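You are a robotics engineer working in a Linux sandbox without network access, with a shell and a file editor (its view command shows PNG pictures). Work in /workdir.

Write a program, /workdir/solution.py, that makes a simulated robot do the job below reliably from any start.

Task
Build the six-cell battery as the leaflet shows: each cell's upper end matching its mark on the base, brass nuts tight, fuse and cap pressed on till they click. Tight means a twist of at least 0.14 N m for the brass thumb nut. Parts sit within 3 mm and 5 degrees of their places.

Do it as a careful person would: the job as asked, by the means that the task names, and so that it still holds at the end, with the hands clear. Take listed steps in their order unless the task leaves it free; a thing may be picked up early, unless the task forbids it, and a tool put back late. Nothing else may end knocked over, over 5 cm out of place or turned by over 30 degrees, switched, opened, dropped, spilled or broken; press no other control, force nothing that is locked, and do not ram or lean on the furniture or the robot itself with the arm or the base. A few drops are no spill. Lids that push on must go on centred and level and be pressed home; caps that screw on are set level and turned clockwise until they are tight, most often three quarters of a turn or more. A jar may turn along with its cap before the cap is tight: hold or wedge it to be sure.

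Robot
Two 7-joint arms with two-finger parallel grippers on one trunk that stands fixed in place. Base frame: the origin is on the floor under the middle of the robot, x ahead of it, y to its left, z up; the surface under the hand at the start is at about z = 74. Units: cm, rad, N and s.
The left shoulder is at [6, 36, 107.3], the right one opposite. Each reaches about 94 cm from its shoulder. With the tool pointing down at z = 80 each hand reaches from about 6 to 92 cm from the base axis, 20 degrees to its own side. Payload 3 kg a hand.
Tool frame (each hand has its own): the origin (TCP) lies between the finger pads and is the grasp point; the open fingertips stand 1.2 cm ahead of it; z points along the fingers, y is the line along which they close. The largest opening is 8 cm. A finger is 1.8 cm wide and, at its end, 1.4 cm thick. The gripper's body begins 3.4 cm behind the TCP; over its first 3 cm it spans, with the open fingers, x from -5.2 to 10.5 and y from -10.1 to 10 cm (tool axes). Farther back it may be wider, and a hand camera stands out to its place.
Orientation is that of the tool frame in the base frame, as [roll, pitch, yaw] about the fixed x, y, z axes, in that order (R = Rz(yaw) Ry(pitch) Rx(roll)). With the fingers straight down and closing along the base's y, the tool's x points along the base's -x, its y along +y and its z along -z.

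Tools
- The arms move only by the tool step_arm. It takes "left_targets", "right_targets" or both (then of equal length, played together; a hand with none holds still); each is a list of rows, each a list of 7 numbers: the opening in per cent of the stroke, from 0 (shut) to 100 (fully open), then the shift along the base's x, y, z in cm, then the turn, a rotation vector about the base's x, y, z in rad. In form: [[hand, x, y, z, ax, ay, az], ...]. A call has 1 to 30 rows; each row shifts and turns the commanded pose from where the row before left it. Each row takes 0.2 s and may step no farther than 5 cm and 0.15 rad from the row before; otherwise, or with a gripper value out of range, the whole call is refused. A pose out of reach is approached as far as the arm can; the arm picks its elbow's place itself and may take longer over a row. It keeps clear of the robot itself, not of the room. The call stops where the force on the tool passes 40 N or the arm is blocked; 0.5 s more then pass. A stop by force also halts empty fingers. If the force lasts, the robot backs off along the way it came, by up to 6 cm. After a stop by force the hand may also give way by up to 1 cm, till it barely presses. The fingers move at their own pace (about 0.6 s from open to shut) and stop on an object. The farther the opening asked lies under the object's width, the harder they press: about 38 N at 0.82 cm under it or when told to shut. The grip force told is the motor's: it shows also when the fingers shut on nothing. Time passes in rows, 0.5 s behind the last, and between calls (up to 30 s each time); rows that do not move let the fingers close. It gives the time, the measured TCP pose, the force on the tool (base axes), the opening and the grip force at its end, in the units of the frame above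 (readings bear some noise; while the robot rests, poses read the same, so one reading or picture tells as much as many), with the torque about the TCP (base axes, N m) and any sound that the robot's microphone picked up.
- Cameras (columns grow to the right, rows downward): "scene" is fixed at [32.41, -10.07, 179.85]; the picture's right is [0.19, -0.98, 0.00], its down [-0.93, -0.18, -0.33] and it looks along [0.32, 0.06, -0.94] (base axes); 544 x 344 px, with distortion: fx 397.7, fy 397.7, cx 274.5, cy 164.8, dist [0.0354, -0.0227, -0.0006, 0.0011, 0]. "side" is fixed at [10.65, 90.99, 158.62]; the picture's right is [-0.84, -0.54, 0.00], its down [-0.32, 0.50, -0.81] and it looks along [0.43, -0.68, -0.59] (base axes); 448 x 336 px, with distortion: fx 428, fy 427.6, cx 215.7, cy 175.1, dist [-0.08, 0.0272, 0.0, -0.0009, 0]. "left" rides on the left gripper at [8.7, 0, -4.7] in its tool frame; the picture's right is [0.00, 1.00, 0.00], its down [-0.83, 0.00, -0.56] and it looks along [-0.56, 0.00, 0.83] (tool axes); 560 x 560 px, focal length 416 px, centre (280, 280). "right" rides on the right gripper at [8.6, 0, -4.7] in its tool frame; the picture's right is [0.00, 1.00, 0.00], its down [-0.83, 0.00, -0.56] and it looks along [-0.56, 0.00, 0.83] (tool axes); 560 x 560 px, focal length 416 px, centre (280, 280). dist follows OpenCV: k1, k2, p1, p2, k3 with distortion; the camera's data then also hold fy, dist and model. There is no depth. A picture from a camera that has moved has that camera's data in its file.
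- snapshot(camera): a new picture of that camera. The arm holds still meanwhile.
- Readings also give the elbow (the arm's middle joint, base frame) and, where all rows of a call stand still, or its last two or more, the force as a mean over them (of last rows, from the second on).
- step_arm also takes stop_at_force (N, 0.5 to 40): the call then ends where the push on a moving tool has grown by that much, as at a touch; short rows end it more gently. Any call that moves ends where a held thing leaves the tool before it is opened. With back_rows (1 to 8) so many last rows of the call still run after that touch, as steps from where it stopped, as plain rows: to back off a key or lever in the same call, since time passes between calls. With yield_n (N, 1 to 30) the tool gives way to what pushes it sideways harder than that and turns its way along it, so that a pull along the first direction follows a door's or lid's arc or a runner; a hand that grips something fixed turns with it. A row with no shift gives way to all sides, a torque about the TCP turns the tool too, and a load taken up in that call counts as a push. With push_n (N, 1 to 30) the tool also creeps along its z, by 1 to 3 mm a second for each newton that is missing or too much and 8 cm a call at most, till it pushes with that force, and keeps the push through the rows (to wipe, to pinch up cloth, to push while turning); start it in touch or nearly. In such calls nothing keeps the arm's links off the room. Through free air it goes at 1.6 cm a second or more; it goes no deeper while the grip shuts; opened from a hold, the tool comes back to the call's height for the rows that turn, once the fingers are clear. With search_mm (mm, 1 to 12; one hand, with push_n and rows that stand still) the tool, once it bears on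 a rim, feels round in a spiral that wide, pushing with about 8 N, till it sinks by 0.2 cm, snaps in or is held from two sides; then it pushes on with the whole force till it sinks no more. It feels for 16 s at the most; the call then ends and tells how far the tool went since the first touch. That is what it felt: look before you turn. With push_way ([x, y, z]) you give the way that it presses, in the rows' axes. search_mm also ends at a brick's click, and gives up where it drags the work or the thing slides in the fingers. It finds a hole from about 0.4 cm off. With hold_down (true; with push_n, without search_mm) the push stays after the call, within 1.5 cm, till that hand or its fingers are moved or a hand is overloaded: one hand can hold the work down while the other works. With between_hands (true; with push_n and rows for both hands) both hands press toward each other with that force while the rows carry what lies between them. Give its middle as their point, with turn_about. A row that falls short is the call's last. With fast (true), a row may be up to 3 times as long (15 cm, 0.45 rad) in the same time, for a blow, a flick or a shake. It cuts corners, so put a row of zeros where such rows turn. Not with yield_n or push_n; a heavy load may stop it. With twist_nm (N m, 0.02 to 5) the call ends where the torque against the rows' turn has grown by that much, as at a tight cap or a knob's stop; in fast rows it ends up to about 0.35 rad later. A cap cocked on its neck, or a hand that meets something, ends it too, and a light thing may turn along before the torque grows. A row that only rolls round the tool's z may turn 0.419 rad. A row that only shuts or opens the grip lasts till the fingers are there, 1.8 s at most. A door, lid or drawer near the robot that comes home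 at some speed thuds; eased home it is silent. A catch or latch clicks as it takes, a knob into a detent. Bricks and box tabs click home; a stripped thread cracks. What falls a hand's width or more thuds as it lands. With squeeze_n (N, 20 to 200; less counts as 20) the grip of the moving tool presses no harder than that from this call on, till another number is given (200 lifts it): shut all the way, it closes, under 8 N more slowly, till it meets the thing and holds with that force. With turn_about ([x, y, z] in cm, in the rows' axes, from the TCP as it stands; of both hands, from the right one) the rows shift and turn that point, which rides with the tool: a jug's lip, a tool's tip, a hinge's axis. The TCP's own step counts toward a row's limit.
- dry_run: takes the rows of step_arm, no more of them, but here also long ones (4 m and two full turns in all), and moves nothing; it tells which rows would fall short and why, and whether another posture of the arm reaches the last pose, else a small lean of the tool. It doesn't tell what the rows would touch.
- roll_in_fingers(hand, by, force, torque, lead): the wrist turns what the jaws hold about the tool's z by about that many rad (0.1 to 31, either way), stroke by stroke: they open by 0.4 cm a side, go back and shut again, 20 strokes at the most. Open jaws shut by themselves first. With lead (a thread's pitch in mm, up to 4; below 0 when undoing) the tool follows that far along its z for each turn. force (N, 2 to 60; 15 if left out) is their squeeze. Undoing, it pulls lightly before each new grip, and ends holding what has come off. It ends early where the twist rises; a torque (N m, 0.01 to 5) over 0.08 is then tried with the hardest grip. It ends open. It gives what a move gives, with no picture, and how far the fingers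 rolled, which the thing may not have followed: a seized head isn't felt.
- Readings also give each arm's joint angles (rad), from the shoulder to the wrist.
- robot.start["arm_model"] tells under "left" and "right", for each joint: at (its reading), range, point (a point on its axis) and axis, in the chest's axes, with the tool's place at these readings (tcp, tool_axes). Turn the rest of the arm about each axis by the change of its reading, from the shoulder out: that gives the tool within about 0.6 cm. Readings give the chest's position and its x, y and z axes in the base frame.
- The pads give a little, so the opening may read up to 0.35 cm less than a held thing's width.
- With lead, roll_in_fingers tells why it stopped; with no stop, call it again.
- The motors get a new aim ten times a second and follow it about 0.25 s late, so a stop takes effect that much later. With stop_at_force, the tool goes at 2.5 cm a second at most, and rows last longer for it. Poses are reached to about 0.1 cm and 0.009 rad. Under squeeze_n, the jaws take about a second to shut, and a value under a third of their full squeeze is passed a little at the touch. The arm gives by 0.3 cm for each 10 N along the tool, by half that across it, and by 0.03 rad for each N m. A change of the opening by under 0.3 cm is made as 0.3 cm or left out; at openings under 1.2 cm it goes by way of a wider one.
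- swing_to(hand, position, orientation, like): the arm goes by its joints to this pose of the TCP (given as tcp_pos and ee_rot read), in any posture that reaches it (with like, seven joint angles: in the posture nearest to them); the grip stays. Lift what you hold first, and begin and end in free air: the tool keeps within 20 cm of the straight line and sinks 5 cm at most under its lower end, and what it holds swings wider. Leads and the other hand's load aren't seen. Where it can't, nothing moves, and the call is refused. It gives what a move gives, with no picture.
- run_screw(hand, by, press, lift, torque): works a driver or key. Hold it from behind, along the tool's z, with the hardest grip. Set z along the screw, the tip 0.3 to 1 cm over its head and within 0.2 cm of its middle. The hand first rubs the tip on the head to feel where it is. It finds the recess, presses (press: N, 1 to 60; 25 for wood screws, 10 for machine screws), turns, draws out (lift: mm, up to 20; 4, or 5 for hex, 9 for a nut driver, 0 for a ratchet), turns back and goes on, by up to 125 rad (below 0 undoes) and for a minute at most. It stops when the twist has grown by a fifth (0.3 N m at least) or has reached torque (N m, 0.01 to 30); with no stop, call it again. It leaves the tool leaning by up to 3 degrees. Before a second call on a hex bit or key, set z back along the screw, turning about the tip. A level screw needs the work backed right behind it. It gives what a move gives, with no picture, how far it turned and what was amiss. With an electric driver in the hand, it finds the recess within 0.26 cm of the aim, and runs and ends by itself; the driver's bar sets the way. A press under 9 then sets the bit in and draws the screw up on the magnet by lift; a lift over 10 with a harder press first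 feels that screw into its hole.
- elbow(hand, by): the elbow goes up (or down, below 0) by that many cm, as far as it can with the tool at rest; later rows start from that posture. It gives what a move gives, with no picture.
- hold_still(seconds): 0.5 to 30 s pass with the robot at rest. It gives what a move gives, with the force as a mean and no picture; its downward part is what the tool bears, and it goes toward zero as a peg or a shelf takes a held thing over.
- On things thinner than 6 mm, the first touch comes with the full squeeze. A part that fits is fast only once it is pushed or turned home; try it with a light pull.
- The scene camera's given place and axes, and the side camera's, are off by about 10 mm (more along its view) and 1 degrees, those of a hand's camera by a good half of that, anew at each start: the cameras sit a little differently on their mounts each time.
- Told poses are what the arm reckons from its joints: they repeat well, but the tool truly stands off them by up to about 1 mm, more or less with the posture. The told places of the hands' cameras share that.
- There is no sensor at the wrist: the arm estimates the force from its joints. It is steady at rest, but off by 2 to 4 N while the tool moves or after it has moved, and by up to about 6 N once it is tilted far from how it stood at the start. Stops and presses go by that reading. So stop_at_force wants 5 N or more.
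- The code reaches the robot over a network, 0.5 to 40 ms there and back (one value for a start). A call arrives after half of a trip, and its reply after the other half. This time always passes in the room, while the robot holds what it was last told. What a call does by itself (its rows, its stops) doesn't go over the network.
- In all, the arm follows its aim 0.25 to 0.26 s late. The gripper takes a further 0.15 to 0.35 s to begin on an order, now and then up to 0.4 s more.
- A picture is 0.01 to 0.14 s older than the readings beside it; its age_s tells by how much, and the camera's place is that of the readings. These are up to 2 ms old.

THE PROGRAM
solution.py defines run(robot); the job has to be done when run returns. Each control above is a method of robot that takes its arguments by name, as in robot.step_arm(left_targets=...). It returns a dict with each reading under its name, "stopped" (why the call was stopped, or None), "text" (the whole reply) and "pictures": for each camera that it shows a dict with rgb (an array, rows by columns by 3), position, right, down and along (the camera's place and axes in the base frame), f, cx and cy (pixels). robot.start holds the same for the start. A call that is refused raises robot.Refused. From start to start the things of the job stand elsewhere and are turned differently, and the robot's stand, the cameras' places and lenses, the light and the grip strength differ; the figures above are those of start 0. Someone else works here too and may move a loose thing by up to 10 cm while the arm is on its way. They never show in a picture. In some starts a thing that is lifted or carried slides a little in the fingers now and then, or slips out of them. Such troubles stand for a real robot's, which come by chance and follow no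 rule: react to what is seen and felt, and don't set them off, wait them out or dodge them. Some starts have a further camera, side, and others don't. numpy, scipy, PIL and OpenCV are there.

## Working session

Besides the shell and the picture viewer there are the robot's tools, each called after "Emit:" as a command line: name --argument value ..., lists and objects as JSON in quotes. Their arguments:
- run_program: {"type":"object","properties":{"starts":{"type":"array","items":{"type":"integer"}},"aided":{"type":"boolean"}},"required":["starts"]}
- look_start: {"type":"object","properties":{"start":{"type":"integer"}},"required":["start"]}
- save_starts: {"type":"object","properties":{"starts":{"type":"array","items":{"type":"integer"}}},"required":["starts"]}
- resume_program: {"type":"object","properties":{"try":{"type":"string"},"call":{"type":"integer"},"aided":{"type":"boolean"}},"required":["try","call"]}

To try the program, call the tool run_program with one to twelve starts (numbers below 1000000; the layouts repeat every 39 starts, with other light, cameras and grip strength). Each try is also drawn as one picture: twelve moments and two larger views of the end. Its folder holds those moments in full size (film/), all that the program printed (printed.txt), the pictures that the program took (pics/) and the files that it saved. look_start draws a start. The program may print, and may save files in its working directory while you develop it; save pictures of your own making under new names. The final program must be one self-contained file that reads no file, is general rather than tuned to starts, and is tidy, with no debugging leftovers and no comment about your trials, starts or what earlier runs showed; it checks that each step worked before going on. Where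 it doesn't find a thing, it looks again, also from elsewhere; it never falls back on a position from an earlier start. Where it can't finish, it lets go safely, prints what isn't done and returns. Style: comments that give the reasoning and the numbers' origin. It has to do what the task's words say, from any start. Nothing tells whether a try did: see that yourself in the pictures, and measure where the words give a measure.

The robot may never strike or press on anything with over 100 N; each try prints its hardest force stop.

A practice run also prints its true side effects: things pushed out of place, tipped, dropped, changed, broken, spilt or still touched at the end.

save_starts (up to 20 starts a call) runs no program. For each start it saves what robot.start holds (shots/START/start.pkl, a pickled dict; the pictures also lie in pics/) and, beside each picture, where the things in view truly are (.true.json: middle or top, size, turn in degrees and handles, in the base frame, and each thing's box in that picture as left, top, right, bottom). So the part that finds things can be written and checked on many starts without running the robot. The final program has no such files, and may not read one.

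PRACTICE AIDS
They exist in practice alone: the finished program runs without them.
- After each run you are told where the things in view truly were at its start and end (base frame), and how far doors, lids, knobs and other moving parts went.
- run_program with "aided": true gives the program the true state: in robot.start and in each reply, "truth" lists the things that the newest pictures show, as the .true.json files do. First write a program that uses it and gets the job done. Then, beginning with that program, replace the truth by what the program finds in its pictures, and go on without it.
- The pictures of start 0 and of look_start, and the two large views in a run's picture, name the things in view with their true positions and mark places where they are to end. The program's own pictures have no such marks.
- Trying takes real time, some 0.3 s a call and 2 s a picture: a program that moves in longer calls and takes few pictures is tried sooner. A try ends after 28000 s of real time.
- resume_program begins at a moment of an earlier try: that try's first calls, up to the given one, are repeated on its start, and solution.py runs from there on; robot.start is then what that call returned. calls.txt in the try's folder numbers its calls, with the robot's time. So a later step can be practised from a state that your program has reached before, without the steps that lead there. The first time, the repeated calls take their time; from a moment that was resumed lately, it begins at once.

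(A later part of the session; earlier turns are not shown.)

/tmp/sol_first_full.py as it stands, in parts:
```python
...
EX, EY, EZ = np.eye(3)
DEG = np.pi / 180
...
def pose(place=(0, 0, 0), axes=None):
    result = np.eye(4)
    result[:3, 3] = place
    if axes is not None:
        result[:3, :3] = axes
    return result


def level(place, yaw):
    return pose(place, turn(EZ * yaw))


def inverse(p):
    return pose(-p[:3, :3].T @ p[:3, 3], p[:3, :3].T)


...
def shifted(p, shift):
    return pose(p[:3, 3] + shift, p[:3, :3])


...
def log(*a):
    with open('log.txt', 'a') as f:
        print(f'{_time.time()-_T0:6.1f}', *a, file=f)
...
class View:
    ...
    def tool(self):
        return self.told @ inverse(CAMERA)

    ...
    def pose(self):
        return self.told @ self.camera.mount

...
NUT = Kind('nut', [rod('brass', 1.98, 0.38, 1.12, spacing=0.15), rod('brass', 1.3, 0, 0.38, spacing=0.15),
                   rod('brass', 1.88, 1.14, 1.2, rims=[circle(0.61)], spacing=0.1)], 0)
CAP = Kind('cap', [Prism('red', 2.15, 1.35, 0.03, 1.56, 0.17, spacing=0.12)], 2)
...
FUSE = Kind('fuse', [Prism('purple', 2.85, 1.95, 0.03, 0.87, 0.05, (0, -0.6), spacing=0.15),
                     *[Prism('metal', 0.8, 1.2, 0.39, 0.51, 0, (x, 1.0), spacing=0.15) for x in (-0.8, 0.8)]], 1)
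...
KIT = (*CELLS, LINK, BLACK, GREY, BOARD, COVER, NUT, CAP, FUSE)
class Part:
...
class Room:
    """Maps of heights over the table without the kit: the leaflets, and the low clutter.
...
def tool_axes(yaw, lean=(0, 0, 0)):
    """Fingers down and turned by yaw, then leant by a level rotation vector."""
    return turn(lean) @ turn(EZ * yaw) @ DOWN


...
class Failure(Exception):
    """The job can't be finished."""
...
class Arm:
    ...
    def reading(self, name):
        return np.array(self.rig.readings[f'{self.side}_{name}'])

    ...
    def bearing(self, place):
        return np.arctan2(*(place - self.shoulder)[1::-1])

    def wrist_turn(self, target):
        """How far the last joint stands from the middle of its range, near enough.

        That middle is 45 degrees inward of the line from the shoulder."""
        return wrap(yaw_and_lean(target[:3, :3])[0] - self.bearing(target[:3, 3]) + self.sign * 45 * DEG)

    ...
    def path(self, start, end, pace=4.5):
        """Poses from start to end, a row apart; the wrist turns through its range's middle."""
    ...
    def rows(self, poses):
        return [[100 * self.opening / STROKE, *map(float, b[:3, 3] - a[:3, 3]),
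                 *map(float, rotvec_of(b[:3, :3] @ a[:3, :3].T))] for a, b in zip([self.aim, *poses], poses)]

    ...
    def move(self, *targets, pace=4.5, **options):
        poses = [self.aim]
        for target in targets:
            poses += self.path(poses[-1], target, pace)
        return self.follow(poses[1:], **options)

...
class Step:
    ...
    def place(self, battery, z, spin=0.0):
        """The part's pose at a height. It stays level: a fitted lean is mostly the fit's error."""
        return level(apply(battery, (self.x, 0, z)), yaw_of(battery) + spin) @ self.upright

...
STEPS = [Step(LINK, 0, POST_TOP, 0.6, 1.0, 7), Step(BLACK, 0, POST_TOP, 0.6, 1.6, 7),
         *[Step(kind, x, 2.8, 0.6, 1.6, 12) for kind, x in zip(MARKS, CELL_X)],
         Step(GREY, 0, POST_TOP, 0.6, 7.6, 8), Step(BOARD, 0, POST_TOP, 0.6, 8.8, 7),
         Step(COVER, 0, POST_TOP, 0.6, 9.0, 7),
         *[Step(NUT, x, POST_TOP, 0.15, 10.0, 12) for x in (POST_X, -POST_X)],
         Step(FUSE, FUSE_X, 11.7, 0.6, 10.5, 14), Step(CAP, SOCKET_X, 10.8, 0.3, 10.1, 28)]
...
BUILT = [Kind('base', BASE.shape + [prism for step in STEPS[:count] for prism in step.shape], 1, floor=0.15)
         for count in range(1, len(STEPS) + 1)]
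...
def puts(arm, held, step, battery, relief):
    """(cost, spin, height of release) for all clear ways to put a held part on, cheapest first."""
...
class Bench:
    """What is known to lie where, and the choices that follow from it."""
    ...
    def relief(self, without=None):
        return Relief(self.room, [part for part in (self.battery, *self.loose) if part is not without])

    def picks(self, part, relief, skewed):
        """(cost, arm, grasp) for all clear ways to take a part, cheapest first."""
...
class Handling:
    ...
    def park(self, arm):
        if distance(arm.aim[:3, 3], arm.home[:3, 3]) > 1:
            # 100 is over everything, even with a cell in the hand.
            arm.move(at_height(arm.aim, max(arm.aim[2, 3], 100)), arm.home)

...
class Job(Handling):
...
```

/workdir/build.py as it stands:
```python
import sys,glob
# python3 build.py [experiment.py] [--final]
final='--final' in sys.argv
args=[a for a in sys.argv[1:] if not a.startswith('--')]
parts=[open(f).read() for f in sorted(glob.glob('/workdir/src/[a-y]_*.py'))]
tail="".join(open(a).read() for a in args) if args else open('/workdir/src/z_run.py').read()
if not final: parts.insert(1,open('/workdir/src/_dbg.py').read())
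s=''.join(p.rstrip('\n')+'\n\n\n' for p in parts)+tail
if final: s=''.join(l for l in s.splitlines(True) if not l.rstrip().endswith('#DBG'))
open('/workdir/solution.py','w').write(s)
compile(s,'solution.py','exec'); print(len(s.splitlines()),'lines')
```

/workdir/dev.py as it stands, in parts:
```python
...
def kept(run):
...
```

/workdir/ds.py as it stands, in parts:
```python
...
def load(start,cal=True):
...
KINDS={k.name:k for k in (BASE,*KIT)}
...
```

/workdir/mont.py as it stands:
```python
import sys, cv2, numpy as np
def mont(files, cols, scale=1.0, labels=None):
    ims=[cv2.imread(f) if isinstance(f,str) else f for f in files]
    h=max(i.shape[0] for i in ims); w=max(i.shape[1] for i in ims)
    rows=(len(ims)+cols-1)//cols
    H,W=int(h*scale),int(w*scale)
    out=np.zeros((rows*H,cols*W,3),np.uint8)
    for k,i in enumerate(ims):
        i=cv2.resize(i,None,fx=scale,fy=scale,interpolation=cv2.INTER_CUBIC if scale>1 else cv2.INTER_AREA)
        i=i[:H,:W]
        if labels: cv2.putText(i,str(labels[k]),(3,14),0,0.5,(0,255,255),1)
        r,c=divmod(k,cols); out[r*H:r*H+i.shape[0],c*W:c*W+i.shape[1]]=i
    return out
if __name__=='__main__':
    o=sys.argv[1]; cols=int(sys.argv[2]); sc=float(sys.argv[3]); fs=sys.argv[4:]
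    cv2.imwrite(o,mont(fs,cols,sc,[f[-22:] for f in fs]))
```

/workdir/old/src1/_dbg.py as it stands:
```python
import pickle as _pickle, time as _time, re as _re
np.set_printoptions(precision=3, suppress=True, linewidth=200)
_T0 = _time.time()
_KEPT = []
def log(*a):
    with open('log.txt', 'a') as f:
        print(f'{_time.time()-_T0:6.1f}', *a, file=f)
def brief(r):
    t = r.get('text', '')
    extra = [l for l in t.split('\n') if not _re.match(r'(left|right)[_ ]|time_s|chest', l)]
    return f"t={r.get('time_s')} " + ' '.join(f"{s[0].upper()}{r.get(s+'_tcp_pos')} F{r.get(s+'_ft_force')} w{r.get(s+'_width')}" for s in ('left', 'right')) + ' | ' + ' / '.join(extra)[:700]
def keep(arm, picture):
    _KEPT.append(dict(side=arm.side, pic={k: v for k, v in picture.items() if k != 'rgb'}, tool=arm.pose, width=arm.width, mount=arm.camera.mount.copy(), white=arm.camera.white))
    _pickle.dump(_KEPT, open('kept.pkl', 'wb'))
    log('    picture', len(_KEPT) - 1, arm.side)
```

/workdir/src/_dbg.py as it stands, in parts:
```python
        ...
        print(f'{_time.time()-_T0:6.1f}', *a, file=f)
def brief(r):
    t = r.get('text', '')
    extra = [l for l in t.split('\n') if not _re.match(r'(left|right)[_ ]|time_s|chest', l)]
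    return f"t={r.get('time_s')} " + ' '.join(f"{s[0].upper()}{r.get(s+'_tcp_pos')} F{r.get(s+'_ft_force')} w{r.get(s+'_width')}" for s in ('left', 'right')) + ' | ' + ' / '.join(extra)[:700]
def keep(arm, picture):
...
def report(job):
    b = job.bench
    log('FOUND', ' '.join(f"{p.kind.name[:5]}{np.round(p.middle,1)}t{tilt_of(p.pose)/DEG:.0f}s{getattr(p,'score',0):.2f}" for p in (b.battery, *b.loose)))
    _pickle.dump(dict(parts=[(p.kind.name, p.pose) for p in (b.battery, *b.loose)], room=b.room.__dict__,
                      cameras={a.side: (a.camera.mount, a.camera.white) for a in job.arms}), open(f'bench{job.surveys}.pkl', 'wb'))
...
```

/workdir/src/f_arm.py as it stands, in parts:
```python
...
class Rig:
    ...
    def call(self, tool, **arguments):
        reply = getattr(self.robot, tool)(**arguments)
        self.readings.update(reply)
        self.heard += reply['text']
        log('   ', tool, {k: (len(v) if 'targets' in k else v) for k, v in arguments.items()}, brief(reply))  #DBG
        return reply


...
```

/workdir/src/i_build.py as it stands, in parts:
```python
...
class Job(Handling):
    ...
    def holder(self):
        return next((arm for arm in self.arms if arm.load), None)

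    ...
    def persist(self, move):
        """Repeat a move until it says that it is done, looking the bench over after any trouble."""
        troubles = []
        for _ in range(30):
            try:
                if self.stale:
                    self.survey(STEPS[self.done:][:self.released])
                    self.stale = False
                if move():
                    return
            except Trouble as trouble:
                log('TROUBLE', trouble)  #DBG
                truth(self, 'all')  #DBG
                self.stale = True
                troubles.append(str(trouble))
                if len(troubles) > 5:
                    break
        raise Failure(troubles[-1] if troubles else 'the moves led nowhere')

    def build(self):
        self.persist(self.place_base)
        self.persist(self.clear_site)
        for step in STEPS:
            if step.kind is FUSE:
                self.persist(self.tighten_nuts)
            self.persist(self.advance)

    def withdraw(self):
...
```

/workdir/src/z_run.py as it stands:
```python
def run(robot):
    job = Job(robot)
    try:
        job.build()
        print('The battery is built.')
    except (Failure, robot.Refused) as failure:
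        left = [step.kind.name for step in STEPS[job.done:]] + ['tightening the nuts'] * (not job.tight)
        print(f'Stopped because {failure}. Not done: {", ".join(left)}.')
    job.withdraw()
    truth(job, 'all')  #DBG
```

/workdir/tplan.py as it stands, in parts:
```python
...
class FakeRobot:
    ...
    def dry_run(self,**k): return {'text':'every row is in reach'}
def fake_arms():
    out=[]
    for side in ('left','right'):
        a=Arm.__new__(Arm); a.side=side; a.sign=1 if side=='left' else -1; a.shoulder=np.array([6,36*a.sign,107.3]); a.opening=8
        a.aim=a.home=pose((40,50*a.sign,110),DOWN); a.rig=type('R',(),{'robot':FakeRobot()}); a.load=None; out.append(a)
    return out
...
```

View /workdir/runs/023_start36/film.png

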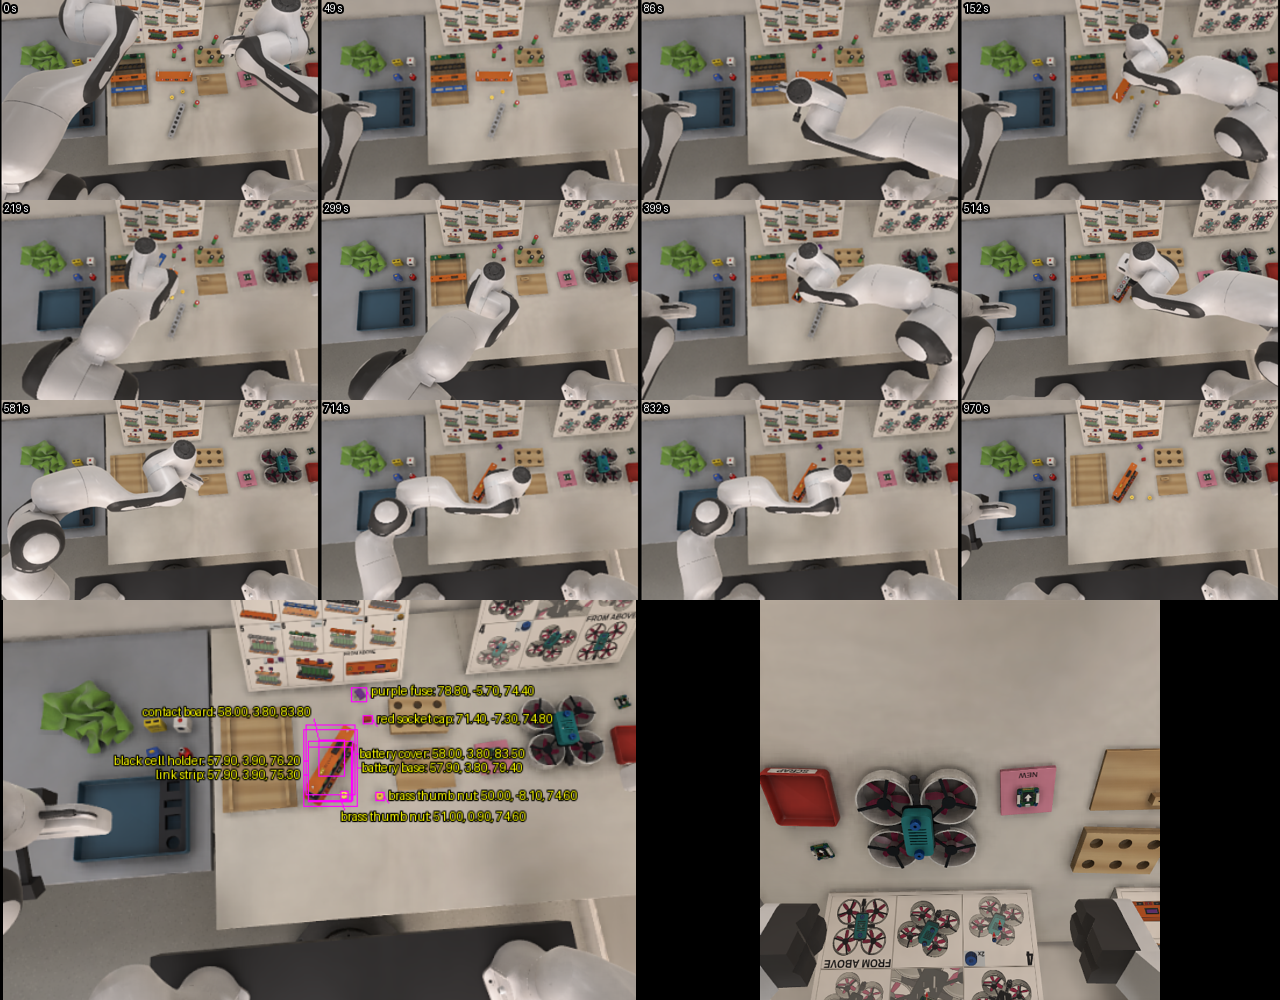

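```bash
cd /workdir && d=runs/023_start36; ls $d; grep -n "" $d/calls.txt | awk 'NR>0' | grep -n -m1 -i "time" ; python3 - <<'E'
import re
L=open('/workdir/runs/023_start36/calls.txt').read().split('\n')
print(len(L))
import collections
prev=None;out=[]
for i,l in enumerate(L):
    if 'dry_run' in l: continue
    out.append(l)
print('\n'.join(x[:150] for x in out[440:470]))
E
./lg | sed -n '/SEEN cover/,/STAGE/p' | cut -c1-250
```

```text
bench1.pkl
bench2.pkl
calls.txt
film
film.png
kept.pkl
log.txt
pics
printed.txt
solution.py
5995
617 537.1 s step_arm
618 537.8 s step_arm
619 537.8 s snapshot
620 539.7 s step_arm
621 540.6 s step_arm
622 541.5 s step_arm
623 542.5 s step_arm
624 544.8 s step_arm
625 544.8 s snapshot
626 546.2 s step_arm
627 547.1 s step_arm
628 548.2 s step_arm
629 549.4 s step_arm
630 549.4 s snapshot
631 550.5 s step_arm
632 550.5 s snapshot
633 551.2 s snapshot
635 553.3 s step_arm
636 553.3 s snapshot
637 554.3 s step_arm
638 554.3 s snapshot
640 556.0 s step_arm
641 556.7 s step_arm
642 556.7 s snapshot
643 558.5 s step_arm
644 560.1 s step_arm
645 561.2 s step_arm
646 561.2 s snapshot
648 563.8 s step_arm
649 563.9 s snapshot
 481.3 SEEN cover 0.85 [-8.207  0.006  9.001  8.193  0.016  9.024]
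 481.9 TRUTH base[57.9, 3.8, 79.4]y-35t0 cover[58.0, 3.8, 83.5]y-35t0
 488.3 PICK 2.26 left nut
 488.9     'left': 9} t=584.0 L[51.58, -1.35, 84.46] F[0.8, 0.6, 2.5] w5.99 R[40.1, -50.04, 110.09] F[-0.4, 1.5, 1.1] w7.96 | 
 489.5     picture 179 left
 490.0     'left': 2} t=586.2 L[55.56, -8.04, 84.42] F[0.2, -0.2, 0.9] w5.99 R[40.13, -50.04, 110.09] F[0.8, 0.6, -0.3] w7.96 | 
 490.5     picture 180 left
 490.5 INSPECT nut 0.78 [53.667 -4.9   73.977] 1 [-0.009 -0.104 -0.139  0.006  0.029  0.   ]
 499.0 PICK 2.3 left nut
 499.4     'left': 2} t=588.3 L[53.68, -5.05, 78.36] F[0.3, 0.3, 2.3] w3.2 R[40.12, -50.06, 110.08] F[-0.1, 0.2, 0.5] w7.96 | 
 499.6     'left': 1, 'stop_at_force': 8} t=589.0 L[53.69, -5.02, 78.34] F[0.5, 0.0, 1.8] w3.2 R[40.13, -50.05, 110.09] F[0.0, 0.1, 0.6] w7.96 | 
 500.2     picture 181 left
 500.2 TAKE left nut 0.76 cost 0.1 lean 1 True [ 0.038 -0.018  0.001 -0.    -0.     0.   ]
 500.9     'left': 3, 'stop_at_force': 7} t=590.8 L[53.65, -4.97, 75.34] F[1.4, 0.1, 3.5] w3.2 R[40.12, -50.05, 110.09] F[0.2, 0.7, 0.5] w7.96 | 
 501.5     'left': 1, 'squeeze_n': 200} t=591.9 L[53.65, -4.96, 75.33] F[1.4, 0.2, 3.4] w1.89 R[40.12, -50.06, 110.09] F[0.2, 0.9, 0.4] w7.96 | 
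 501.5 GRIP 1.89 1.95
 502.4     'left': 3} t=593.0 L[53.73, -4.97, 78.8] F[1.0, -0.3, -0.2] w1.89 R[40.13, -50.06, 110.08] F[0.1, 0.6, 0.3] w7.96 | 
 502.9     picture 182 left
 502.9 HELD nut 0.7 0 [-0.063 -0.057  0.1    0.006 -0.015 -0.   ]
 503.1 PUT left nut (0, 0) None
 751.5 STAGE 20.28
```

```bash
cd /workdir && cat > exp/d1.py <<'E'
def run(robot):
    job=Job(robot)
    for arm in job.arms[::-1]: job.park(arm)
    for arm in job.arms:
        for w0 in (0,-100,100):
            p=np.array([53.7,-5,88.]); arm.move(pose(p,tool_axes(arm.bearing(p)+(w0-45*arm.sign)*DEG)))
            log(arm.side,w0,arm.reading('joint angles'))
            for w in (150,140,130,-150):
                p=np.array([64.7,-0.9,84.75]); t=pose(p,tool_axes(arm.bearing(p)+(w-45*arm.sign)*DEG))
                poses=[arm.aim]
                for target in (shifted(t,5*EZ),t): poses+=arm.path(poses[-1],target)[::-6][::-1]
                t0=_time.time()
                r=robot.dry_run(**{arm.side+'_targets':arm.rows(poses[1:])})
                log('  ',w,len(poses),round(_time.time()-t0,2),r['text'][:400])
        job.park(arm)
E
python3 build.py exp/d1.py
```

```text
1923 lines
```

Emit:
run_program --starts '[36]' --aided true

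```text
start 36: the program ran to its end; ended at 39 s after 34 calls; force stops 0; side effects: none; picture: runs/024_start36/film.png
truly, at the start (base frame, cm): battery base middle [62.4, -1.3, 79.4], turned -95.0 degrees; link strip middle [57.1, 22.3, 75.7], turned -90.0 degrees; black cell holder middle [69.1, 22.4, 76.0], turned -90.0 degrees; grey cell holder middle [39.3, -0.4, 74.6], turned 153.0 degrees; contact board middle [75.1, 22.4, 76.4], turned -90.0 degrees; battery cover middle [63.1, 22.4, 75.9], turned -90.0 degrees; lithium cell middle [46.2, -10.5, 77.5], turned 89.0 degrees; lithium cell middle [68.6, -20.6, 78.1], turned -93.0 degrees; lithium cell middle [79.9, -24.5, 77.5], turned -46.0 degrees; lithium cell middle [74.1, -15.7, 78.1], turned -93.0 degrees; lithium cell middle [73.9, -2.3, 77.5], turned -17.0 degrees; lithium cell middle [68.4, -25.8, 78.1], turned -93.0 degrees; brass thumb nut middle [53.7, -4.9, 74.6], turned 130.0 degrees; brass thumb nut middle [51.0, 0.9, 74.6], turned -24.0 degrees; purple fuse middle [78.8, -5.7, 74.4], turned 29.0 degrees; red socket cap middle [71.4, -7.3, 74.8], turned 94.0 degrees
truly, at the end (base frame, cm): battery base middle [62.4, -1.3, 79.4], turned -95.0 degrees; link strip middle [57.1, 22.3, 75.7], turned -90.0 degrees; black cell holder middle [69.1, 22.4, 76.0], turned -90.0 degrees; grey cell holder middle [39.3, -0.4, 74.6], turned 153.0 degrees; contact board middle [75.1, 22.4, 76.4], turned -90.0 degrees; battery cover middle [63.1, 22.4, 75.9], turned -90.0 degrees; lithium cell middle [46.2, -10.5, 77.5], turned 89.0 degrees; lithium cell middle [68.6, -20.6, 78.1], turned -93.0 degrees; lithium cell middle [79.9, -24.5, 77.5], turned -46.0 degrees; lithium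 cell middle [74.1, -15.7, 78.1], turned -93.0 degrees; lithium cell middle [73.9, -2.3, 77.5], turned -17.0 degrees; lithium cell middle [68.4, -25.8, 78.1], turned -93.0 degrees; brass thumb nut middle [53.7, -4.9, 74.6], turned 130.0 degrees; brass thumb nut middle [51.0, 0.9, 74.6], turned -24.0 degrees; purple fuse middle [78.8, -5.7, 74.4], turned 29.0 degrees; red socket cap middle [71.4, -7.3, 74.8], turned 94.0 degrees
```

```bash
cd /workdir && ./lg | grep -v "'left'\|'right'" | cut -c1-420
```

```text
   2.2 left 0 [ 0.494  0.501  0.23   1.906 -0.161  0.754 -0.679]
   2.4    150 6 0.22 every row is in reach
   2.5    140 6 0.08 every row is in reach
   2.6    130 5 0.07 every row is in reach
   2.6    -150 5 0.08 every row is in reach
   3.3 left -100 [ 0.225  0.557  0.522  1.895 -0.384  0.785 -2.286]
   3.4    150 8 0.07 every row is in reach
   3.5    140 8 0.08 every row is in reach
   3.6    130 7 0.08 every row is in reach
   3.6    -150 3 0.06 every row is in reach
   4.8 left 100 [ 0.771  0.489 -0.065  1.908  0.044  0.747  0.934]
   5.0    150 4 0.19 every row is in reach
   5.0    140 4 0.06 every row is in reach
   5.1    130 3 0.06 every row is in reach
   5.2    -150 8 0.08 every row is in reach
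   6.7 right 0 [ 0.431  0.342  0.145  2.154 -0.089  0.654 -0.723]
   6.9    150 6 0.2 every row is in reach
   7.0    140 5 0.07 every row is in reach
   7.1    130 5 0.07 every row is in reach
   7.2    -150 6 0.07 every row is in reach
   7.9 right -100 [ 0.684  0.342 -0.108  2.152  0.059  0.653  0.922]
   8.0    150 8 0.08 every row is in reach
   8.1    140 7 0.09 every row is in reach
   8.2    130 7 0.06 every row is in reach
   8.3    -150 4 0.06 every row is in reach
   9.5 right 100 [ 0.138  0.377  0.438  2.145 -0.255  0.672 -2.365]
   9.7    150 3 0.19 every row is in reach
   9.8    140 3 0.06 every row is in reach
   9.8    130 3 0.07 every row is in reach
   9.9    -150 8 0.08 every row is in reach
```

```bash
cd /workdir && cat > /tmp/t1.py <<'E'
import sys; sys.path.insert(0,'/workdir')
from tplan import *
d=pickle.load(open('/workdir/runs/023_start36/bench2.pkl','rb'))
arms=fake_arms(); b=Bench(arms)
P=[Part(KINDS[n],w) for n,w in d['parts']]
b.battery=P[0]; b.battery.kind=BUILT[11]; b.loose=[p for p in P if p.kind in (NUT,CAP,FUSE)]
b.room=Room.__new__(Room); b.room.__dict__=d['room']
nut=[p for p in P if p.kind is NUT][0]
rel=b.relief(nut)
for c,a,g in b.picks(nut,rel,False)[:3]:
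    print(c,a.side,g.tool[:3,3])
    for r in puts(a,g.held,STEPS[11],b.battery.pose,rel):
        goal=STEPS[11].place(b.battery.pose,r[2],r[1])@inverse(g.held)
        print(r,goal,a.wrist_turn(goal)/DEG)
E
python3 /tmp/t1.py; grep -c dry_run runs/023_start36/calls.txt; grep -n -A3 "593.0 s snapshot" runs/023_start36/calls.txt; python3 -c "
import pickle
s=pickle.load(open('/workdir/shots/36/start.pkl','rb'))
for side in ('left','right'):
  print([j['range'] for j in s['arm_model'][side]['joints']] if 'joints' in s['arm_model'][side] else s['arm_model'][side])"
```

```text
0.011808137033029758 right [53.672 -4.788 75.496]
(np.float64(0.4166715452413542), np.float64(3.2493505719261853), 10.0) [[ 0.695  0.719  0.    64.623]
 [ 0.719 -0.695  0.    -0.852]
 [ 0.     0.    -1.    85.559]
 [ 0.     0.     0.     1.   ]] 150.0008781408733
0.017760474984203765 right [53.672 -4.788 75.496]
(np.float64(0.4166715601425154), np.float64(3.511149959725335), 10.0) [[ 0.695  0.719  0.    64.623]
 [ 0.719 -0.695  0.    -0.852]
 [ 0.     0.    -1.    85.559]
 [ 0.     0.     0.     1.   ]] 150.0008781408733
0.03204614626871111 right [53.672 -4.788 75.496]
(np.float64(0.4166715601425154), np.float64(3.7729493475244844), 10.0) [[ 0.695  0.719  0.    64.623]
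 [ 0.719 -0.695  0.    -0.852]
 [ 0.     0.    -1.    85.559]
 [ 0.     0.     0.     1.   ]] 150.0008781408733
5342
725:725 593.0 s snapshot
726-726 593.1 s dry_run
727-727 594.0 s dry_run
728-728 594.0 s dry_run
{'at': [0.1323, 0.16319, 0.10297, 1.7188, -0.01676, 1.2596, 0.23894], 'range': [[-2.86234, 2.86234], [-1.72788, 1.72788], [-2.86234, 2.86234], [0.10472, 3.03687], [-2.86234, 2.86234], [-0.57596, 3.12414], [-3.64774, 2.07694]], 'point': [[6.0, 36.0, 0.0], [6.0, 36.0, 0.0], [11.09, 35.32, 31.18], [19.0, 33.41, 29.85], [57.01, 24.29, 25.98], [57.01, 24.29, 25.98], [65.56, 22.19, 15.28]], 'axis': [[0.0, 0.0, -1.0], [0.132, 0.9913, 0.0], [-0.161, 0.0214, -0.9867], [0.2319, 0.9726, -0.0167], [-0.9251, 0.2258, 0.3054], [0.2369, 0.9715, -0.0007], [-0.0006, 0.0009, 1.0]], 'slides': [False, False, False, False, False, False, False], 'tcp': [65.57, 22.18, 5.28], 'tool_axes': [[-1.0, 0.0002, -0.0006], [0.0002, 1.0, -0.0009], [0.0006, -0.0009, -1.0]]}
{'at': [0.11484, -0.01728, 0.08116, 2.13367, 0.00192, 1.02329, 0.19426], 'range': [[-2.86234, 2.86234], [-1.72788, 1.72788], [-2.86234, 2.86234], [0.10472, 3.03687], [-2.86234, 2.86234], [-0.57596, 3.12414], [-3.64774, 2.07694]], 'point': [[6.0, -36.0, 0.0], [6.0, -36.0, 0.0], [5.46, -36.06, 31.6], [13.55, -34.46, 31.74], [49.95, -27.25, 18.86], [49.95, -27.25, 18.86], [58.6, -25.54, 8.18]], 'axis': [[0.0, 0.0, 1.0], [-0.1145, 0.9934, 0.0], [-0.0172, -0.002, 0.9999], [-0.1947, 0.9809, -0.0014], [0.8386, 0.1657, -0.519], [-0.1938, 0.981, 0.0002], [0.0018, 0.0005, -1.0]], 'slides': [False, False, False, False, False, False, False], 'tcp': [58.62, -25.53, -1.82], 'tool_axes': [[-1.0, -0.0008, -0.0018], [-0.0008, 1.0, 0.0005], [0.0018, 0.0005, -1.0]]}
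```

```bash
cd /workdir && python3 - <<'E'
import re
s=open('src/_dbg.py').read()
s+='''class Counting:
    def __init__(self, robot, first=0):
        self._robot, self.calls, self.Refused, self.start = robot, first, robot.Refused, robot.start
    def __getattr__(self, name):
        def call(**k):
            self.calls += 1
            if _time.time() - _T0 > LIMIT and not getattr(Counting, 'over', 0):
                Counting.over = 1
                raise Failure('out of real time')
            r = getattr(self._robot, name)(**k)
            if name == 'dry_run' and 'every row' not in r['text']: log('    DRY', r['text'][:200].replace('\\n', ' '))
            return r
        return call
LIMIT = 1500
def _pack(p):
    return p and (BUILT.index(p.kind) if p.kind in BUILT else p.kind.name, {k: v for k, v in p.__dict__.items() if k != 'kind'})
def _unpack(t):
    if not t: return None
    p = Part(BUILT[t[0]] if isinstance(t[0], int) else [k for k in KIT if k.name == t[0]][0], None)
    p.__dict__.update(t[1])
    return p
def checkpoint(job):
    b, n = job.bench, job.rig.robot.calls
    if b.room is None: return
    log('STATE', n, job.done)
    _pickle.dump(dict(job={k: v for k, v in job.__dict__.items() if k not in ('rig', 'arms', 'bench')}, heard=job.rig.heard[-2000:],
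        battery=_pack(b.battery), loose=[_pack(p) for p in b.loose], blocked=b.blocked, room=f'bench{job.surveys}.pkl',
        arms=[dict(opening=a.opening, camera=a.camera.__dict__, load=_pack(a.load), held=a.held, biases=a.biases, aim=a.aim) for a in job.arms]), open(f'state{n}.pkl', 'wb'))
def restore(robot, folder, n):
    s = _pickle.load(open(f'{folder}/state{n}.pkl', 'rb'))
    robot = Counting(robot, n)
    l, r = robot.snapshot(camera='left'), robot.snapshot(camera='right')
    robot.start = {**l, **r, 'pictures': {**l['pictures'], **r['pictures']}}
    job = Job(robot); b = job.bench
    job.__dict__.update(s['job']); job.rig.heard = s['heard']
    b.battery, b.loose, b.blocked = _unpack(s['battery']), [_unpack(t) for t in s['loose']], s['blocked']
    b.room = Room.__new__(Room); b.room.__dict__ = _pickle.load(open(f"{folder}/{s['room']}", 'rb'))['room']
    for a, t in zip(job.arms, s['arms']):
        a.opening, a.load, a.held, a.biases = t['opening'], _unpack(t['load']), t['held'], t['biases']
        a.aim = a.pose if t['aim'] is None else t['aim']; a.camera.__dict__.update(t['camera'])
        if a.load and a.load.kind in BUILT: a.load = b.battery
    report(job)
    return job
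'''
open('src/_dbg.py','w').write(s)
s=open('src/i_build.py').read()
s=s.replace("""            try:
                if self.stale:
                    self.survey""","""            checkpoint(self)  #DBG
            try:
                if self.stale:
                    self.survey""")
s=s.replace("""        self.persist(self.place_base)
        self.persist(self.clear_site)
        for step in STEPS:
            if step.kind is FUSE:
                self.persist(self.tighten_nuts)
            self.persist(self.advance)
""","""        if not self.done and not self.holder():  #DBG
          self.persist(self.place_base)
          self.persist(self.clear_site)
        for step in STEPS[self.done:]:
            if step.kind is FUSE and not self.tight:
                self.persist(self.tighten_nuts)
            self.persist(self.advance)
""")
open('src/i_build.py','w').write(s)
s=open('src/z_run.py').read()
s=s.replace("    job = Job(robot)\n","    robot = robot if RESUME else Counting(robot)  #DBG\n    job = restore(robot, *RESUME) if RESUME else None  #DBG\n    job = job or Job(robot)\n")
open('src/z_run.py','w').write(s)
s=open('build.py').read()
s=s.replace("if final: s=","""opt=dict(a[2:].split('=') for a in sys.argv[1:] if a.startswith('--') and '=' in a)
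if 'resume' in opt:
    r,n=opt['resume'].split(':'); r=sorted(glob.glob(f'/workdir/runs/{r}*'))[0]; s=s.replace('RESUME = None',f'RESUME = ({r!r}, {n})'); print(r,n)
if '--quick' in sys.argv: s=s.replace('QUICK = False','QUICK = True')
if 'limit' in opt: s=s.replace('LIMIT = 1500','LIMIT = '+opt['limit'])
if final: s=""")
open('build.py','w').write(s)
open('src/_dbg.py','a').write("RESUME = None\n")
E
grep -n -B2 -A6 "581\.\|580\.[0-9] s" runs/023_start36/calls.txt | grep -v dry | head -20; ./lg 023 | grep -B6 -A1 "SEEN cover" | cut -c1-150
```

```text
665-665 578.9 s step_arm
666-666 578.9 s snapshot
667:667 580.1 s step_arm
668:668 580.1 s snapshot
669:669 580.9 s snapshot
689-689 584.0 s step_arm
690-690 584.0 s snapshot
691-691 586.2 s step_arm
692-692 586.3 s snapshot
 478.8     'left': 3} t=578.0 L[54.65, 6.18, 87.39] F[0.7, -0.3, 0.9] w4.43 R[40.12, -50.06, 110.08] F[0.6, 0.2, -1.5] w7.96 | 
 479.1     'left': 2} t=578.9 L[61.5, 8.63, 92.5] F[-0.4, 0.0, 2.4] w7.99 R[40.11, -50.06, 110.09] F[0.6, 0.0, -1.5] w7.96 | 
 479.6     picture 177 left
 480.1     'left': 3} t=580.1 L[54.58, -1.09, 92.44] F[1.0, 0.0, 2.3] w7.99 R[40.11, -50.04, 110.09] F[0.5, -0.5, 0.1] w7.96 | 
 480.5     picture 178 left
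 481.3 LOCATE 2 0.56 0.48 [57.953  3.864 74.008] [-0.034  0.029  0.065  0.002 -0.    -0.003]
 481.3 SEEN cover 0.85 [-8.207  0.006  9.001  8.193  0.016  9.024]
 481.9 TRUTH base[57.9, 3.8, 79.4]y-35t0 cover[58.0, 3.8, 83.5]y-35t0
```

```bash
cd /workdir && cat > /tmp/t2.py <<'E'
import sys; sys.path.insert(0,'/workdir')
from dev import *
R='/workdir/runs/023_start36'
d=pickle.load(open(R+'/bench2.pkl','rb'))
loose=[(n,dict(pose=w,inspected=False)) for n,w in d['parts'] if n in('nut','cap','fuse')]
bat=(11,dict(pose=level((57.953,3.864,74.008),-35*DEG),inspected=True))
arms=[dict(opening=8.0,camera=dict(mount=d['cameras'][s][0],white=d['cameras'][s][1],calibrated=True),load=None,held=None,biases=[np.zeros(3)],aim=None) for s in('left','right')]
K=pickle.load(open(R+'/kept.pkl','rb'))
pickle.dump(dict(job=dict(surveys=2,done=11,stale=False,released=False,tight=False),heard='',battery=bat,loose=loose,blocked=[],room='bench2.pkl',arms=arms),open(R+'/state669.pkl','wb'))
E
python3 /tmp/t2.py; sed -i 's/a.opening, a.load, a.held, a.biases = t\[.opening.\], _unpack(t\[.load.\]), t\[.held.\], t\[.biases.\]/a.opening, a.load, a.held, a.biases = t["opening"], _unpack(t["load"]), t["held"], t["biases"] if len(t["biases"]) > 1 else a.biases/' src/_dbg.py; python3 build.py --resume=023:669 --limit=40
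```

```text
/workdir/runs/023_start36 669
1966 lines
```

Emit:
resume_program --try "023_start36" --call 669 --aided true

```text
start 36: the program crashed; ended at 581 s after 0 calls; force stops 0; side effects: none; picture: runs/025_start36/film.png
truly, at the start (base frame, cm): battery base middle [62.4, -1.3, 79.4], turned -95.0 degrees; link strip middle [57.1, 22.3, 75.7], turned -90.0 degrees; black cell holder middle [69.1, 22.4, 76.0], turned -90.0 degrees; grey cell holder middle [39.3, -0.4, 74.6], turned 153.0 degrees; contact board middle [75.1, 22.4, 76.4], turned -90.0 degrees; battery cover middle [63.1, 22.4, 75.9], turned -90.0 degrees; lithium cell middle [46.2, -10.5, 77.5], turned 89.0 degrees; lithium cell middle [68.6, -20.6, 78.1], turned -93.0 degrees; lithium cell middle [79.9, -24.5, 77.5], turned -46.0 degrees; lithium cell middle [74.1, -15.7, 78.1], turned -93.0 degrees; lithium cell middle [73.9, -2.3, 77.5], turned -17.0 degrees; lithium cell middle [68.4, -25.8, 78.1], turned -93.0 degrees; brass thumb nut middle [53.7, -4.9, 74.6], turned 130.0 degrees; brass thumb nut middle [51.0, 0.9, 74.6], turned -24.0 degrees; purple fuse middle [78.8, -5.7, 74.4], turned 29.0 degrees; red socket cap middle [71.4, -7.3, 74.8], turned 94.0 degrees
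truly, at the end (base frame, cm): battery base middle [57.9, 3.8, 79.4], turned -35.0 degrees; link strip middle [57.9, 3.9, 75.3], turned -35.0 degrees; black cell holder middle [57.9, 3.9, 76.2], turned -35.0 degrees; grey cell holder middle [58.0, 3.8, 82.2], turned 145.0 degrees; contact board middle [58.0, 3.8, 83.8], turned -35.0 degrees; battery cover middle [58.0, 3.8, 83.5], turned -35.0 degrees; lithium cell middle [53.0, 7.3, 79.1], turned 143.0 degrees; lithium cell middle [55.0, 5.9, 79.1], turned -8.0 degrees; lithium cell middle [57.0, 4.6, 79.1], turned 39.0 degrees; lithium cell middle [58.9, 3.2, 79.1], turned -9.0 degrees; lithium cell middle [60.9, 1.8, 79.1], turned 83.0 degrees; lithium cell middle [62.9, 0.4, 79.1], turned -9.0 degrees; brass thumb nut middle [53.7, -4.9, 74.6], turned 130.0 degrees; brass thumb nut middle [51.0, 0.9, 74.6], turned -24.0 degrees; purple fuse middle [78.8, -5.7, 74.4], turned 29.0 degrees; red socket cap middle [71.4, -7.3, 74.8], turned 94.0 degrees
Traceback (most recent call last):
  File "solution.py", line 1957, in run
    job = restore(robot, *RESUME) if RESUME else None  #DBG
          ~~~~~~~^^^^^^^^^^^^^^^^
  File "solution.py", line 140, in restore
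    l, r = robot.snapshot(camera='left'), robot.snapshot(camera='right')
           ~~~~~~~~~~~~~~^^^^^^^^^^^^^^^
  File "solution.py", line 117, in call
    raise Failure('out of real time')
<run_path>.Failure: out of real time
```

```bash
cd /workdir; ./lg | cut -c1-320 | head -40
```

```text
sed: can't read /workdir/runs/025_start36/log.txt: No such file or directory
```

```bash
cd /workdir && sed -i 's/        self._robot, self.calls, self.Refused, self.start = robot, first, robot.Refused, robot.start/&\n        globals()["_T0"] = _time.time()/' src/_dbg.py && python3 build.py --resume=023:669 --limit=30
```

```text
/workdir/runs/023_start36 669
1967 lines
```

Emit:
resume_program --try "023_start36" --call 669 --aided true

```text
start 36: the program crashed; ended at 581 s after 2 calls; force stops 0; side effects: none; picture: runs/026_start36/film.png
truly, at the start (base frame, cm): battery base middle [62.4, -1.3, 79.4], turned -95.0 degrees; link strip middle [57.1, 22.3, 75.7], turned -90.0 degrees; black cell holder middle [69.1, 22.4, 76.0], turned -90.0 degrees; grey cell holder middle [39.3, -0.4, 74.6], turned 153.0 degrees; contact board middle [75.1, 22.4, 76.4], turned -90.0 degrees; battery cover middle [63.1, 22.4, 75.9], turned -90.0 degrees; lithium cell middle [46.2, -10.5, 77.5], turned 89.0 degrees; lithium cell middle [68.6, -20.6, 78.1], turned -93.0 degrees; lithium cell middle [79.9, -24.5, 77.5], turned -46.0 degrees; lithium cell middle [74.1, -15.7, 78.1], turned -93.0 degrees; lithium cell middle [73.9, -2.3, 77.5], turned -17.0 degrees; lithium cell middle [68.4, -25.8, 78.1], turned -93.0 degrees; brass thumb nut middle [53.7, -4.9, 74.6], turned 130.0 degrees; brass thumb nut middle [51.0, 0.9, 74.6], turned -24.0 degrees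; purple fuse middle [78.8, -5.7, 74.4], turned 29.0 degrees; red socket cap middle [71.4, -7.3, 74.8], turned 94.0 degrees
truly, at the end (base frame, cm): battery base middle [57.9, 3.8, 79.4], turned -35.0 degrees; link strip middle [57.9, 3.9, 75.3], turned -35.0 degrees; black cell holder middle [57.9, 3.9, 76.2], turned -35.0 degrees; grey cell holder middle [58.0, 3.8, 82.2], turned 145.0 degrees; contact board middle [58.0, 3.8, 83.8], turned -35.0 degrees; battery cover middle [58.0, 3.8, 83.5], turned -35.0 degrees; lithium cell middle [53.0, 7.3, 79.1], turned 143.0 degrees; lithium cell middle [55.0, 5.9, 79.1], turned -8.0 degrees; lithium cell middle [57.0, 4.6, 79.1], turned 39.0 degrees; lithium cell middle [58.9, 3.2, 79.1], turned -9.0 degrees; lithium cell middle [60.9, 1.8, 79.1], turned 83.0 degrees; lithium cell middle [62.9, 0.4, 79.1], turned -9.0 degrees; brass thumb nut middle [53.7, -4.9, 74.6], turned 130.0 degrees; brass thumb nut middle [51.0, 0.9, 74.6], turned -24.0 degrees; purple fuse middle [78.8, -5.7, 74.4], turned 29.0 degrees; red socket cap middle [71.4, -7.3, 74.8], turned 94.0 degrees
Traceback (most recent call last):
  File "solution.py", line 1958, in run
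    job = restore(robot, *RESUME) if RESUME else None  #DBG
          ~~~~~~~^^^^^^^^^^^^^^^^
  File "solution.py", line 143, in restore
    job = Job(robot); b = job.bench
  File "solution.py", line 1649, in __init__
    super().__init__(robot)
    ~~~~~~~~~~~~~~~~^^^^^^^
  File "solution.py", line 1413, in __init__
    self.arms = [Arm(self.rig, side) for side in ('left', 'right')]
                 ~~~^^^^^^^^^^^^^^^^
  File "solution.py", line 923, in __init__
    self.biases = [View(rig.readings['pictures'][side], self.camera).tool[:3, 3] - self.reading('tcp_pos')]
                                                                                   ~~~~~~~~~~~~^^^^^^^^^^^
  File "solution.py", line 927, in reading
    return np.array(self.rig.readings[f'{self.side}_{name}'])
                    ~~~~~~~~~~~~~~~~~^^^^^^^^^^^^^^^^^^^^^^^
KeyError: 'left_tcp_pos'
```

```bash
cd /workdir; ./lg | cut -c1-320 | head -30
```

```text
sed: can't read /workdir/runs/026_start36/log.txt: No such file or directory
```

```bash
cd /workdir && sed -i "s/robot.start = {\*\*l, \*\*r, /robot.start = {**robot.hold_still(seconds=0.5), /" src/_dbg.py && python3 build.py --resume=023:669 --limit=30
```

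```text
/workdir/runs/023_start36 669
1967 lines
```

Emit:
resume_program --try "023_start36" --call 669 --aided true

```text
start 36: the program ran to its end; ended at 612 s after 123 calls; force stops 0; side effects: none; picture: runs/027_start36/film.png
truly, at the start (base frame, cm): battery base middle [62.4, -1.3, 79.4], turned -95.0 degrees; link strip middle [57.1, 22.3, 75.7], turned -90.0 degrees; black cell holder middle [69.1, 22.4, 76.0], turned -90.0 degrees; grey cell holder middle [39.3, -0.4, 74.6], turned 153.0 degrees; contact board middle [75.1, 22.4, 76.4], turned -90.0 degrees; battery cover middle [63.1, 22.4, 75.9], turned -90.0 degrees; lithium cell middle [46.2, -10.5, 77.5], turned 89.0 degrees; lithium cell middle [68.6, -20.6, 78.1], turned -93.0 degrees; lithium cell middle [79.9, -24.5, 77.5], turned -46.0 degrees; lithium cell middle [74.1, -15.7, 78.1], turned -93.0 degrees; lithium cell middle [73.9, -2.3, 77.5], turned -17.0 degrees; lithium cell middle [68.4, -25.8, 78.1], turned -93.0 degrees; brass thumb nut middle [53.7, -4.9, 74.6], turned 130.0 degrees; brass thumb nut middle [51.0, 0.9, 74.6], turned -24.0 degrees; purple fuse middle [78.8, -5.7, 74.4], turned 29.0 degrees; red socket cap middle [71.4, -7.3, 74.8], turned 94.0 degrees
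truly, at the end (base frame, cm): battery base middle [57.9, 3.8, 79.4], turned -35.0 degrees; link strip middle [57.9, 3.9, 75.3], turned -35.0 degrees; black cell holder middle [57.9, 3.9, 76.2], turned -35.0 degrees; contact board middle [58.0, 3.8, 83.8], turned -35.0 degrees; battery cover middle [58.0, 3.8, 83.5], turned -35.0 degrees; brass thumb nut middle [49.8, -7.9, 74.6], turned 12.0 degrees; brass thumb nut middle [51.0, 0.9, 74.6], turned -24.0 degrees; purple fuse middle [78.8, -5.7, 74.4], turned 29.0 degrees; red socket cap middle [71.4, -7.3, 74.8], turned 94.0 degrees; blue case middle [49.5, 53.5, 75.5], turned -90.0 degrees; blue thumb nut middle [59.9, -56.5, 79.9], turned -90.0 degrees; drone canopy middle [63.0, -56.5, 78.3], turned -90.0 degrees; blue thumb nut middle [66.1, -56.5, 79.9], turned -90.0 degrees; new board middle [58.6, -38.9, 75.2], turned -86.0 degrees; spares pad middle [58.0, -39.0, 74.4], turned -86.0 degrees; ducted frame middle [62.9, -56.5, 77.0], turned -90.0 degrees
Stopped because out of real time. Not done: nut, nut, fuse, cap, tightening the nuts.
```

```bash
cd /workdir; ./lg | cut -c1-320 | head -30
```

```text
   1.1 FOUND base[58.   3.9 74.6]t0s0.00 nut[53.7 -4.8 74.9]t0s0.00 nut[51.1  1.  74.9]t1s0.00 cap[71.4 -7.2 75. ]t1s0.00 fuse[79.  -6.1 74.7]t1s0.00
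   1.1 STATE 672 11
   2.0     DRY right hand would fall short: row 3, 4, 5, 6, 7, 8 (row 3: the arm would meet the other arm; short by 12.9 cm and 0.297 rad; no clear posture reaches the last pose from here; it does with the tool turn
   2.9     DRY right hand would fall short: row 3, 4, 5, 6, 7, 8 (row 3: the arm would meet the other arm; short by 12.9 cm and 0.227 rad; no clear posture reaches the last pose from here; it does with the tool turn
   3.9     DRY right hand would fall short: row 3, 4, 5, 6, 7, 8 (row 3: the arm would meet the other arm; short by 12.9 cm and 0.175 rad; no clear posture reaches the last pose from here; it does with the tool turn
   5.0     DRY right hand would fall short: row 3, 4, 5, 6, 7, 8, 9 (row 3: the arm would meet the other arm; short by 12.9 cm and 0.105 rad; no clear posture reaches the last pose from here; it does with the tool t
   5.1     DRY left hand would fall short: row 3, 4 (row 3: joint 1, 7 at its end (1 is at the shoulder); short by 11.2 cm and 0.454 rad; another posture of the arm reaches the last pose)
   5.3     DRY left hand would fall short: row 2, 3, 4 (row 2: joint 1, 7 at its end (1 is at the shoulder); short by 1.2 cm and 0.105 rad; another posture of the arm reaches the last pose)
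   5.4     DRY left hand would fall short: row 2, 3, 4 (row 2: joint 1, 7 at its end (1 is at the shoulder); short by 3.6 cm and 0.349 rad; another posture of the arm reaches the last pose)
   5.8     DRY right hand would fall short: row 3 (row 3: the arm would meet the other arm; short by 12.9 cm and 0.297 rad; no clear posture reaches the last pose from here; it does with the tool turned by [-0.14, -
   6.1     DRY right hand would fall short: row 3 (row 3: the arm would meet the other arm; short by 12.9 cm and 0.227 rad; no clear posture reaches the last pose from here; it does with the tool turned by [0.454, -
   6.3     DRY right hand would fall short: row 3 (row 3: the arm would meet the other arm; short by 12.9 cm and 0.175 rad; no clear posture reaches the last pose from here; it does with the tool turned by [0.524, 0
   6.6     DRY right hand would fall short: row 3 (row 3: the arm would meet the other arm; short by 12.9 cm and 0.105 rad; no clear posture reaches the last pose from here; it does with the tool turned by [0.506, -
   7.0     DRY right hand would fall short: row 3 (row 3: the arm would meet the other arm; short by 11.2 cm and 0.192 rad; no clear posture reaches the last pose from here; it does with the tool turned by [-0.122, 
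   7.3     DRY right hand would fall short: row 3 (row 3: the arm would meet the other arm; short by 11.4 cm and 0.157 rad; no clear posture reaches the last pose from here; it does with the tool turned by [-0.175, 
   7.4     DRY left hand would fall short: row 3 (row 3: joint 1, 7 at its end (1 is at the shoulder); short by 3.8 cm and 0.314 rad; another posture of the arm reaches the last pose)
   7.5     DRY left hand would fall short: row 3 (row 3: joint 1, 7 at its end (1 is at the shoulder); short by 5.1 cm and 0.524 rad; another posture of the arm reaches the last pose)
   7.6     DRY left hand would fall short: row 3 (row 3: joint 1, 2 at its end (1 is at the shoulder); short by 6.3 cm and 0.524 rad; another posture of the arm reaches the last pose)
   7.8     DRY left hand would fall short: row 3 (row 3: joint 1, 2 at its end (1 is at the shoulder); short by 3.7 cm and 0.349 rad; another posture of the arm reaches the last pose)
   7.8 PICK 2.26 left nut
   8.6     'left': 9} t=585.2 L[51.59, -1.3, 84.4] F[1.5, -0.4, 2.0] w5.99 R[40.1, -50.03, 110.09] F[0.1, -0.4, -0.3] w7.96 | 
   9.1     picture 0 left
   9.5     'left': 2} t=586.6 L[55.46, -8.04, 84.46] F[0.2, 0.3, 2.1] w5.99 R[40.08, -50.0, 110.09] F[0.1, 0.4, 0.6] w7.96 | 
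   9.9     picture 1 left
  10.0 INSPECT nut 0.73 [53.596 -4.979 74.044] 2 [-0.08  -0.184 -0.073  0.01   0.031  0.   ]
  10.0 STATE 695 11
  11.0     DRY right hand would fall short: row 3, 4, 5, 6, 7, 8 (row 3: the arm would meet the other arm; short by 13.9 cm and 0.314 rad; no clear posture reaches the last pose from here)
  11.9     DRY right hand would fall short: row 3, 4, 5, 6, 7, 8 (row 3: the arm would meet the other arm; short by 13.9 cm and 0.244 rad; no clear posture reaches the last pose from here)
  12.8     DRY right hand would fall short: row 3, 4, 5, 6, 7, 8 (row 3: the arm would meet the other arm; short by 13.9 cm and 0.175 rad; no clear posture reaches the last pose from here)
  13.9     DRY right hand would fall short: row 3, 4, 5, 6, 7, 8, 9 (row 3: the arm would meet the other arm; short by 13.9 cm and 0.122 rad; no clear posture reaches the last pose from here)
```

```bash
cd /workdir && python3 - <<'E'
s=open('src/_dbg.py').read()
s=s.replace("""w{r.get(s+'_width')}" for s in ('left', 'right'))""","""w{r.get(s+'_width')} J{np.round(r.get(s+'_joint angles'),1).tolist()}" for s in sides)""")
s=s.replace("def brief(r):","def brief(r, a=None):\n    sides = [s for s in ('left', 'right') if a is None or s + '_targets' in a or a.get('hand') == s]")
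open('src/_dbg.py','w').write(s)
s=open('src/f_arm.py').read()
s=s.replace("brief(reply))","brief(reply, arguments))")
open('src/f_arm.py','w').write(s)
E
cat > exp/d2.py <<'E'
def run(robot):
    job=restore(robot,*RESUME)
    for arm in job.arms: log(arm.side,arm.reading('joint angles'),arm.reading('elbow'))
    arm=job.arms[0]
    job.park(arm)
    for k in range(3):
        r=job.rig.call('elbow',hand='left',by=10); log(arm.reading('elbow'))
    t0=_time.time()
    r=job.rig.call('swing_to',hand='left',position=[40,50,110],orientation=[np.pi,0,np.pi],like=[-0.2,-0.2,-0.2,2.2,0,1.0,-0.4]); log(arm.reading('elbow'),_time.time()-t0)
E
python3 build.py exp/d2.py --resume=023:669
```

```text
/workdir/runs/023_start36 669
1965 lines
```

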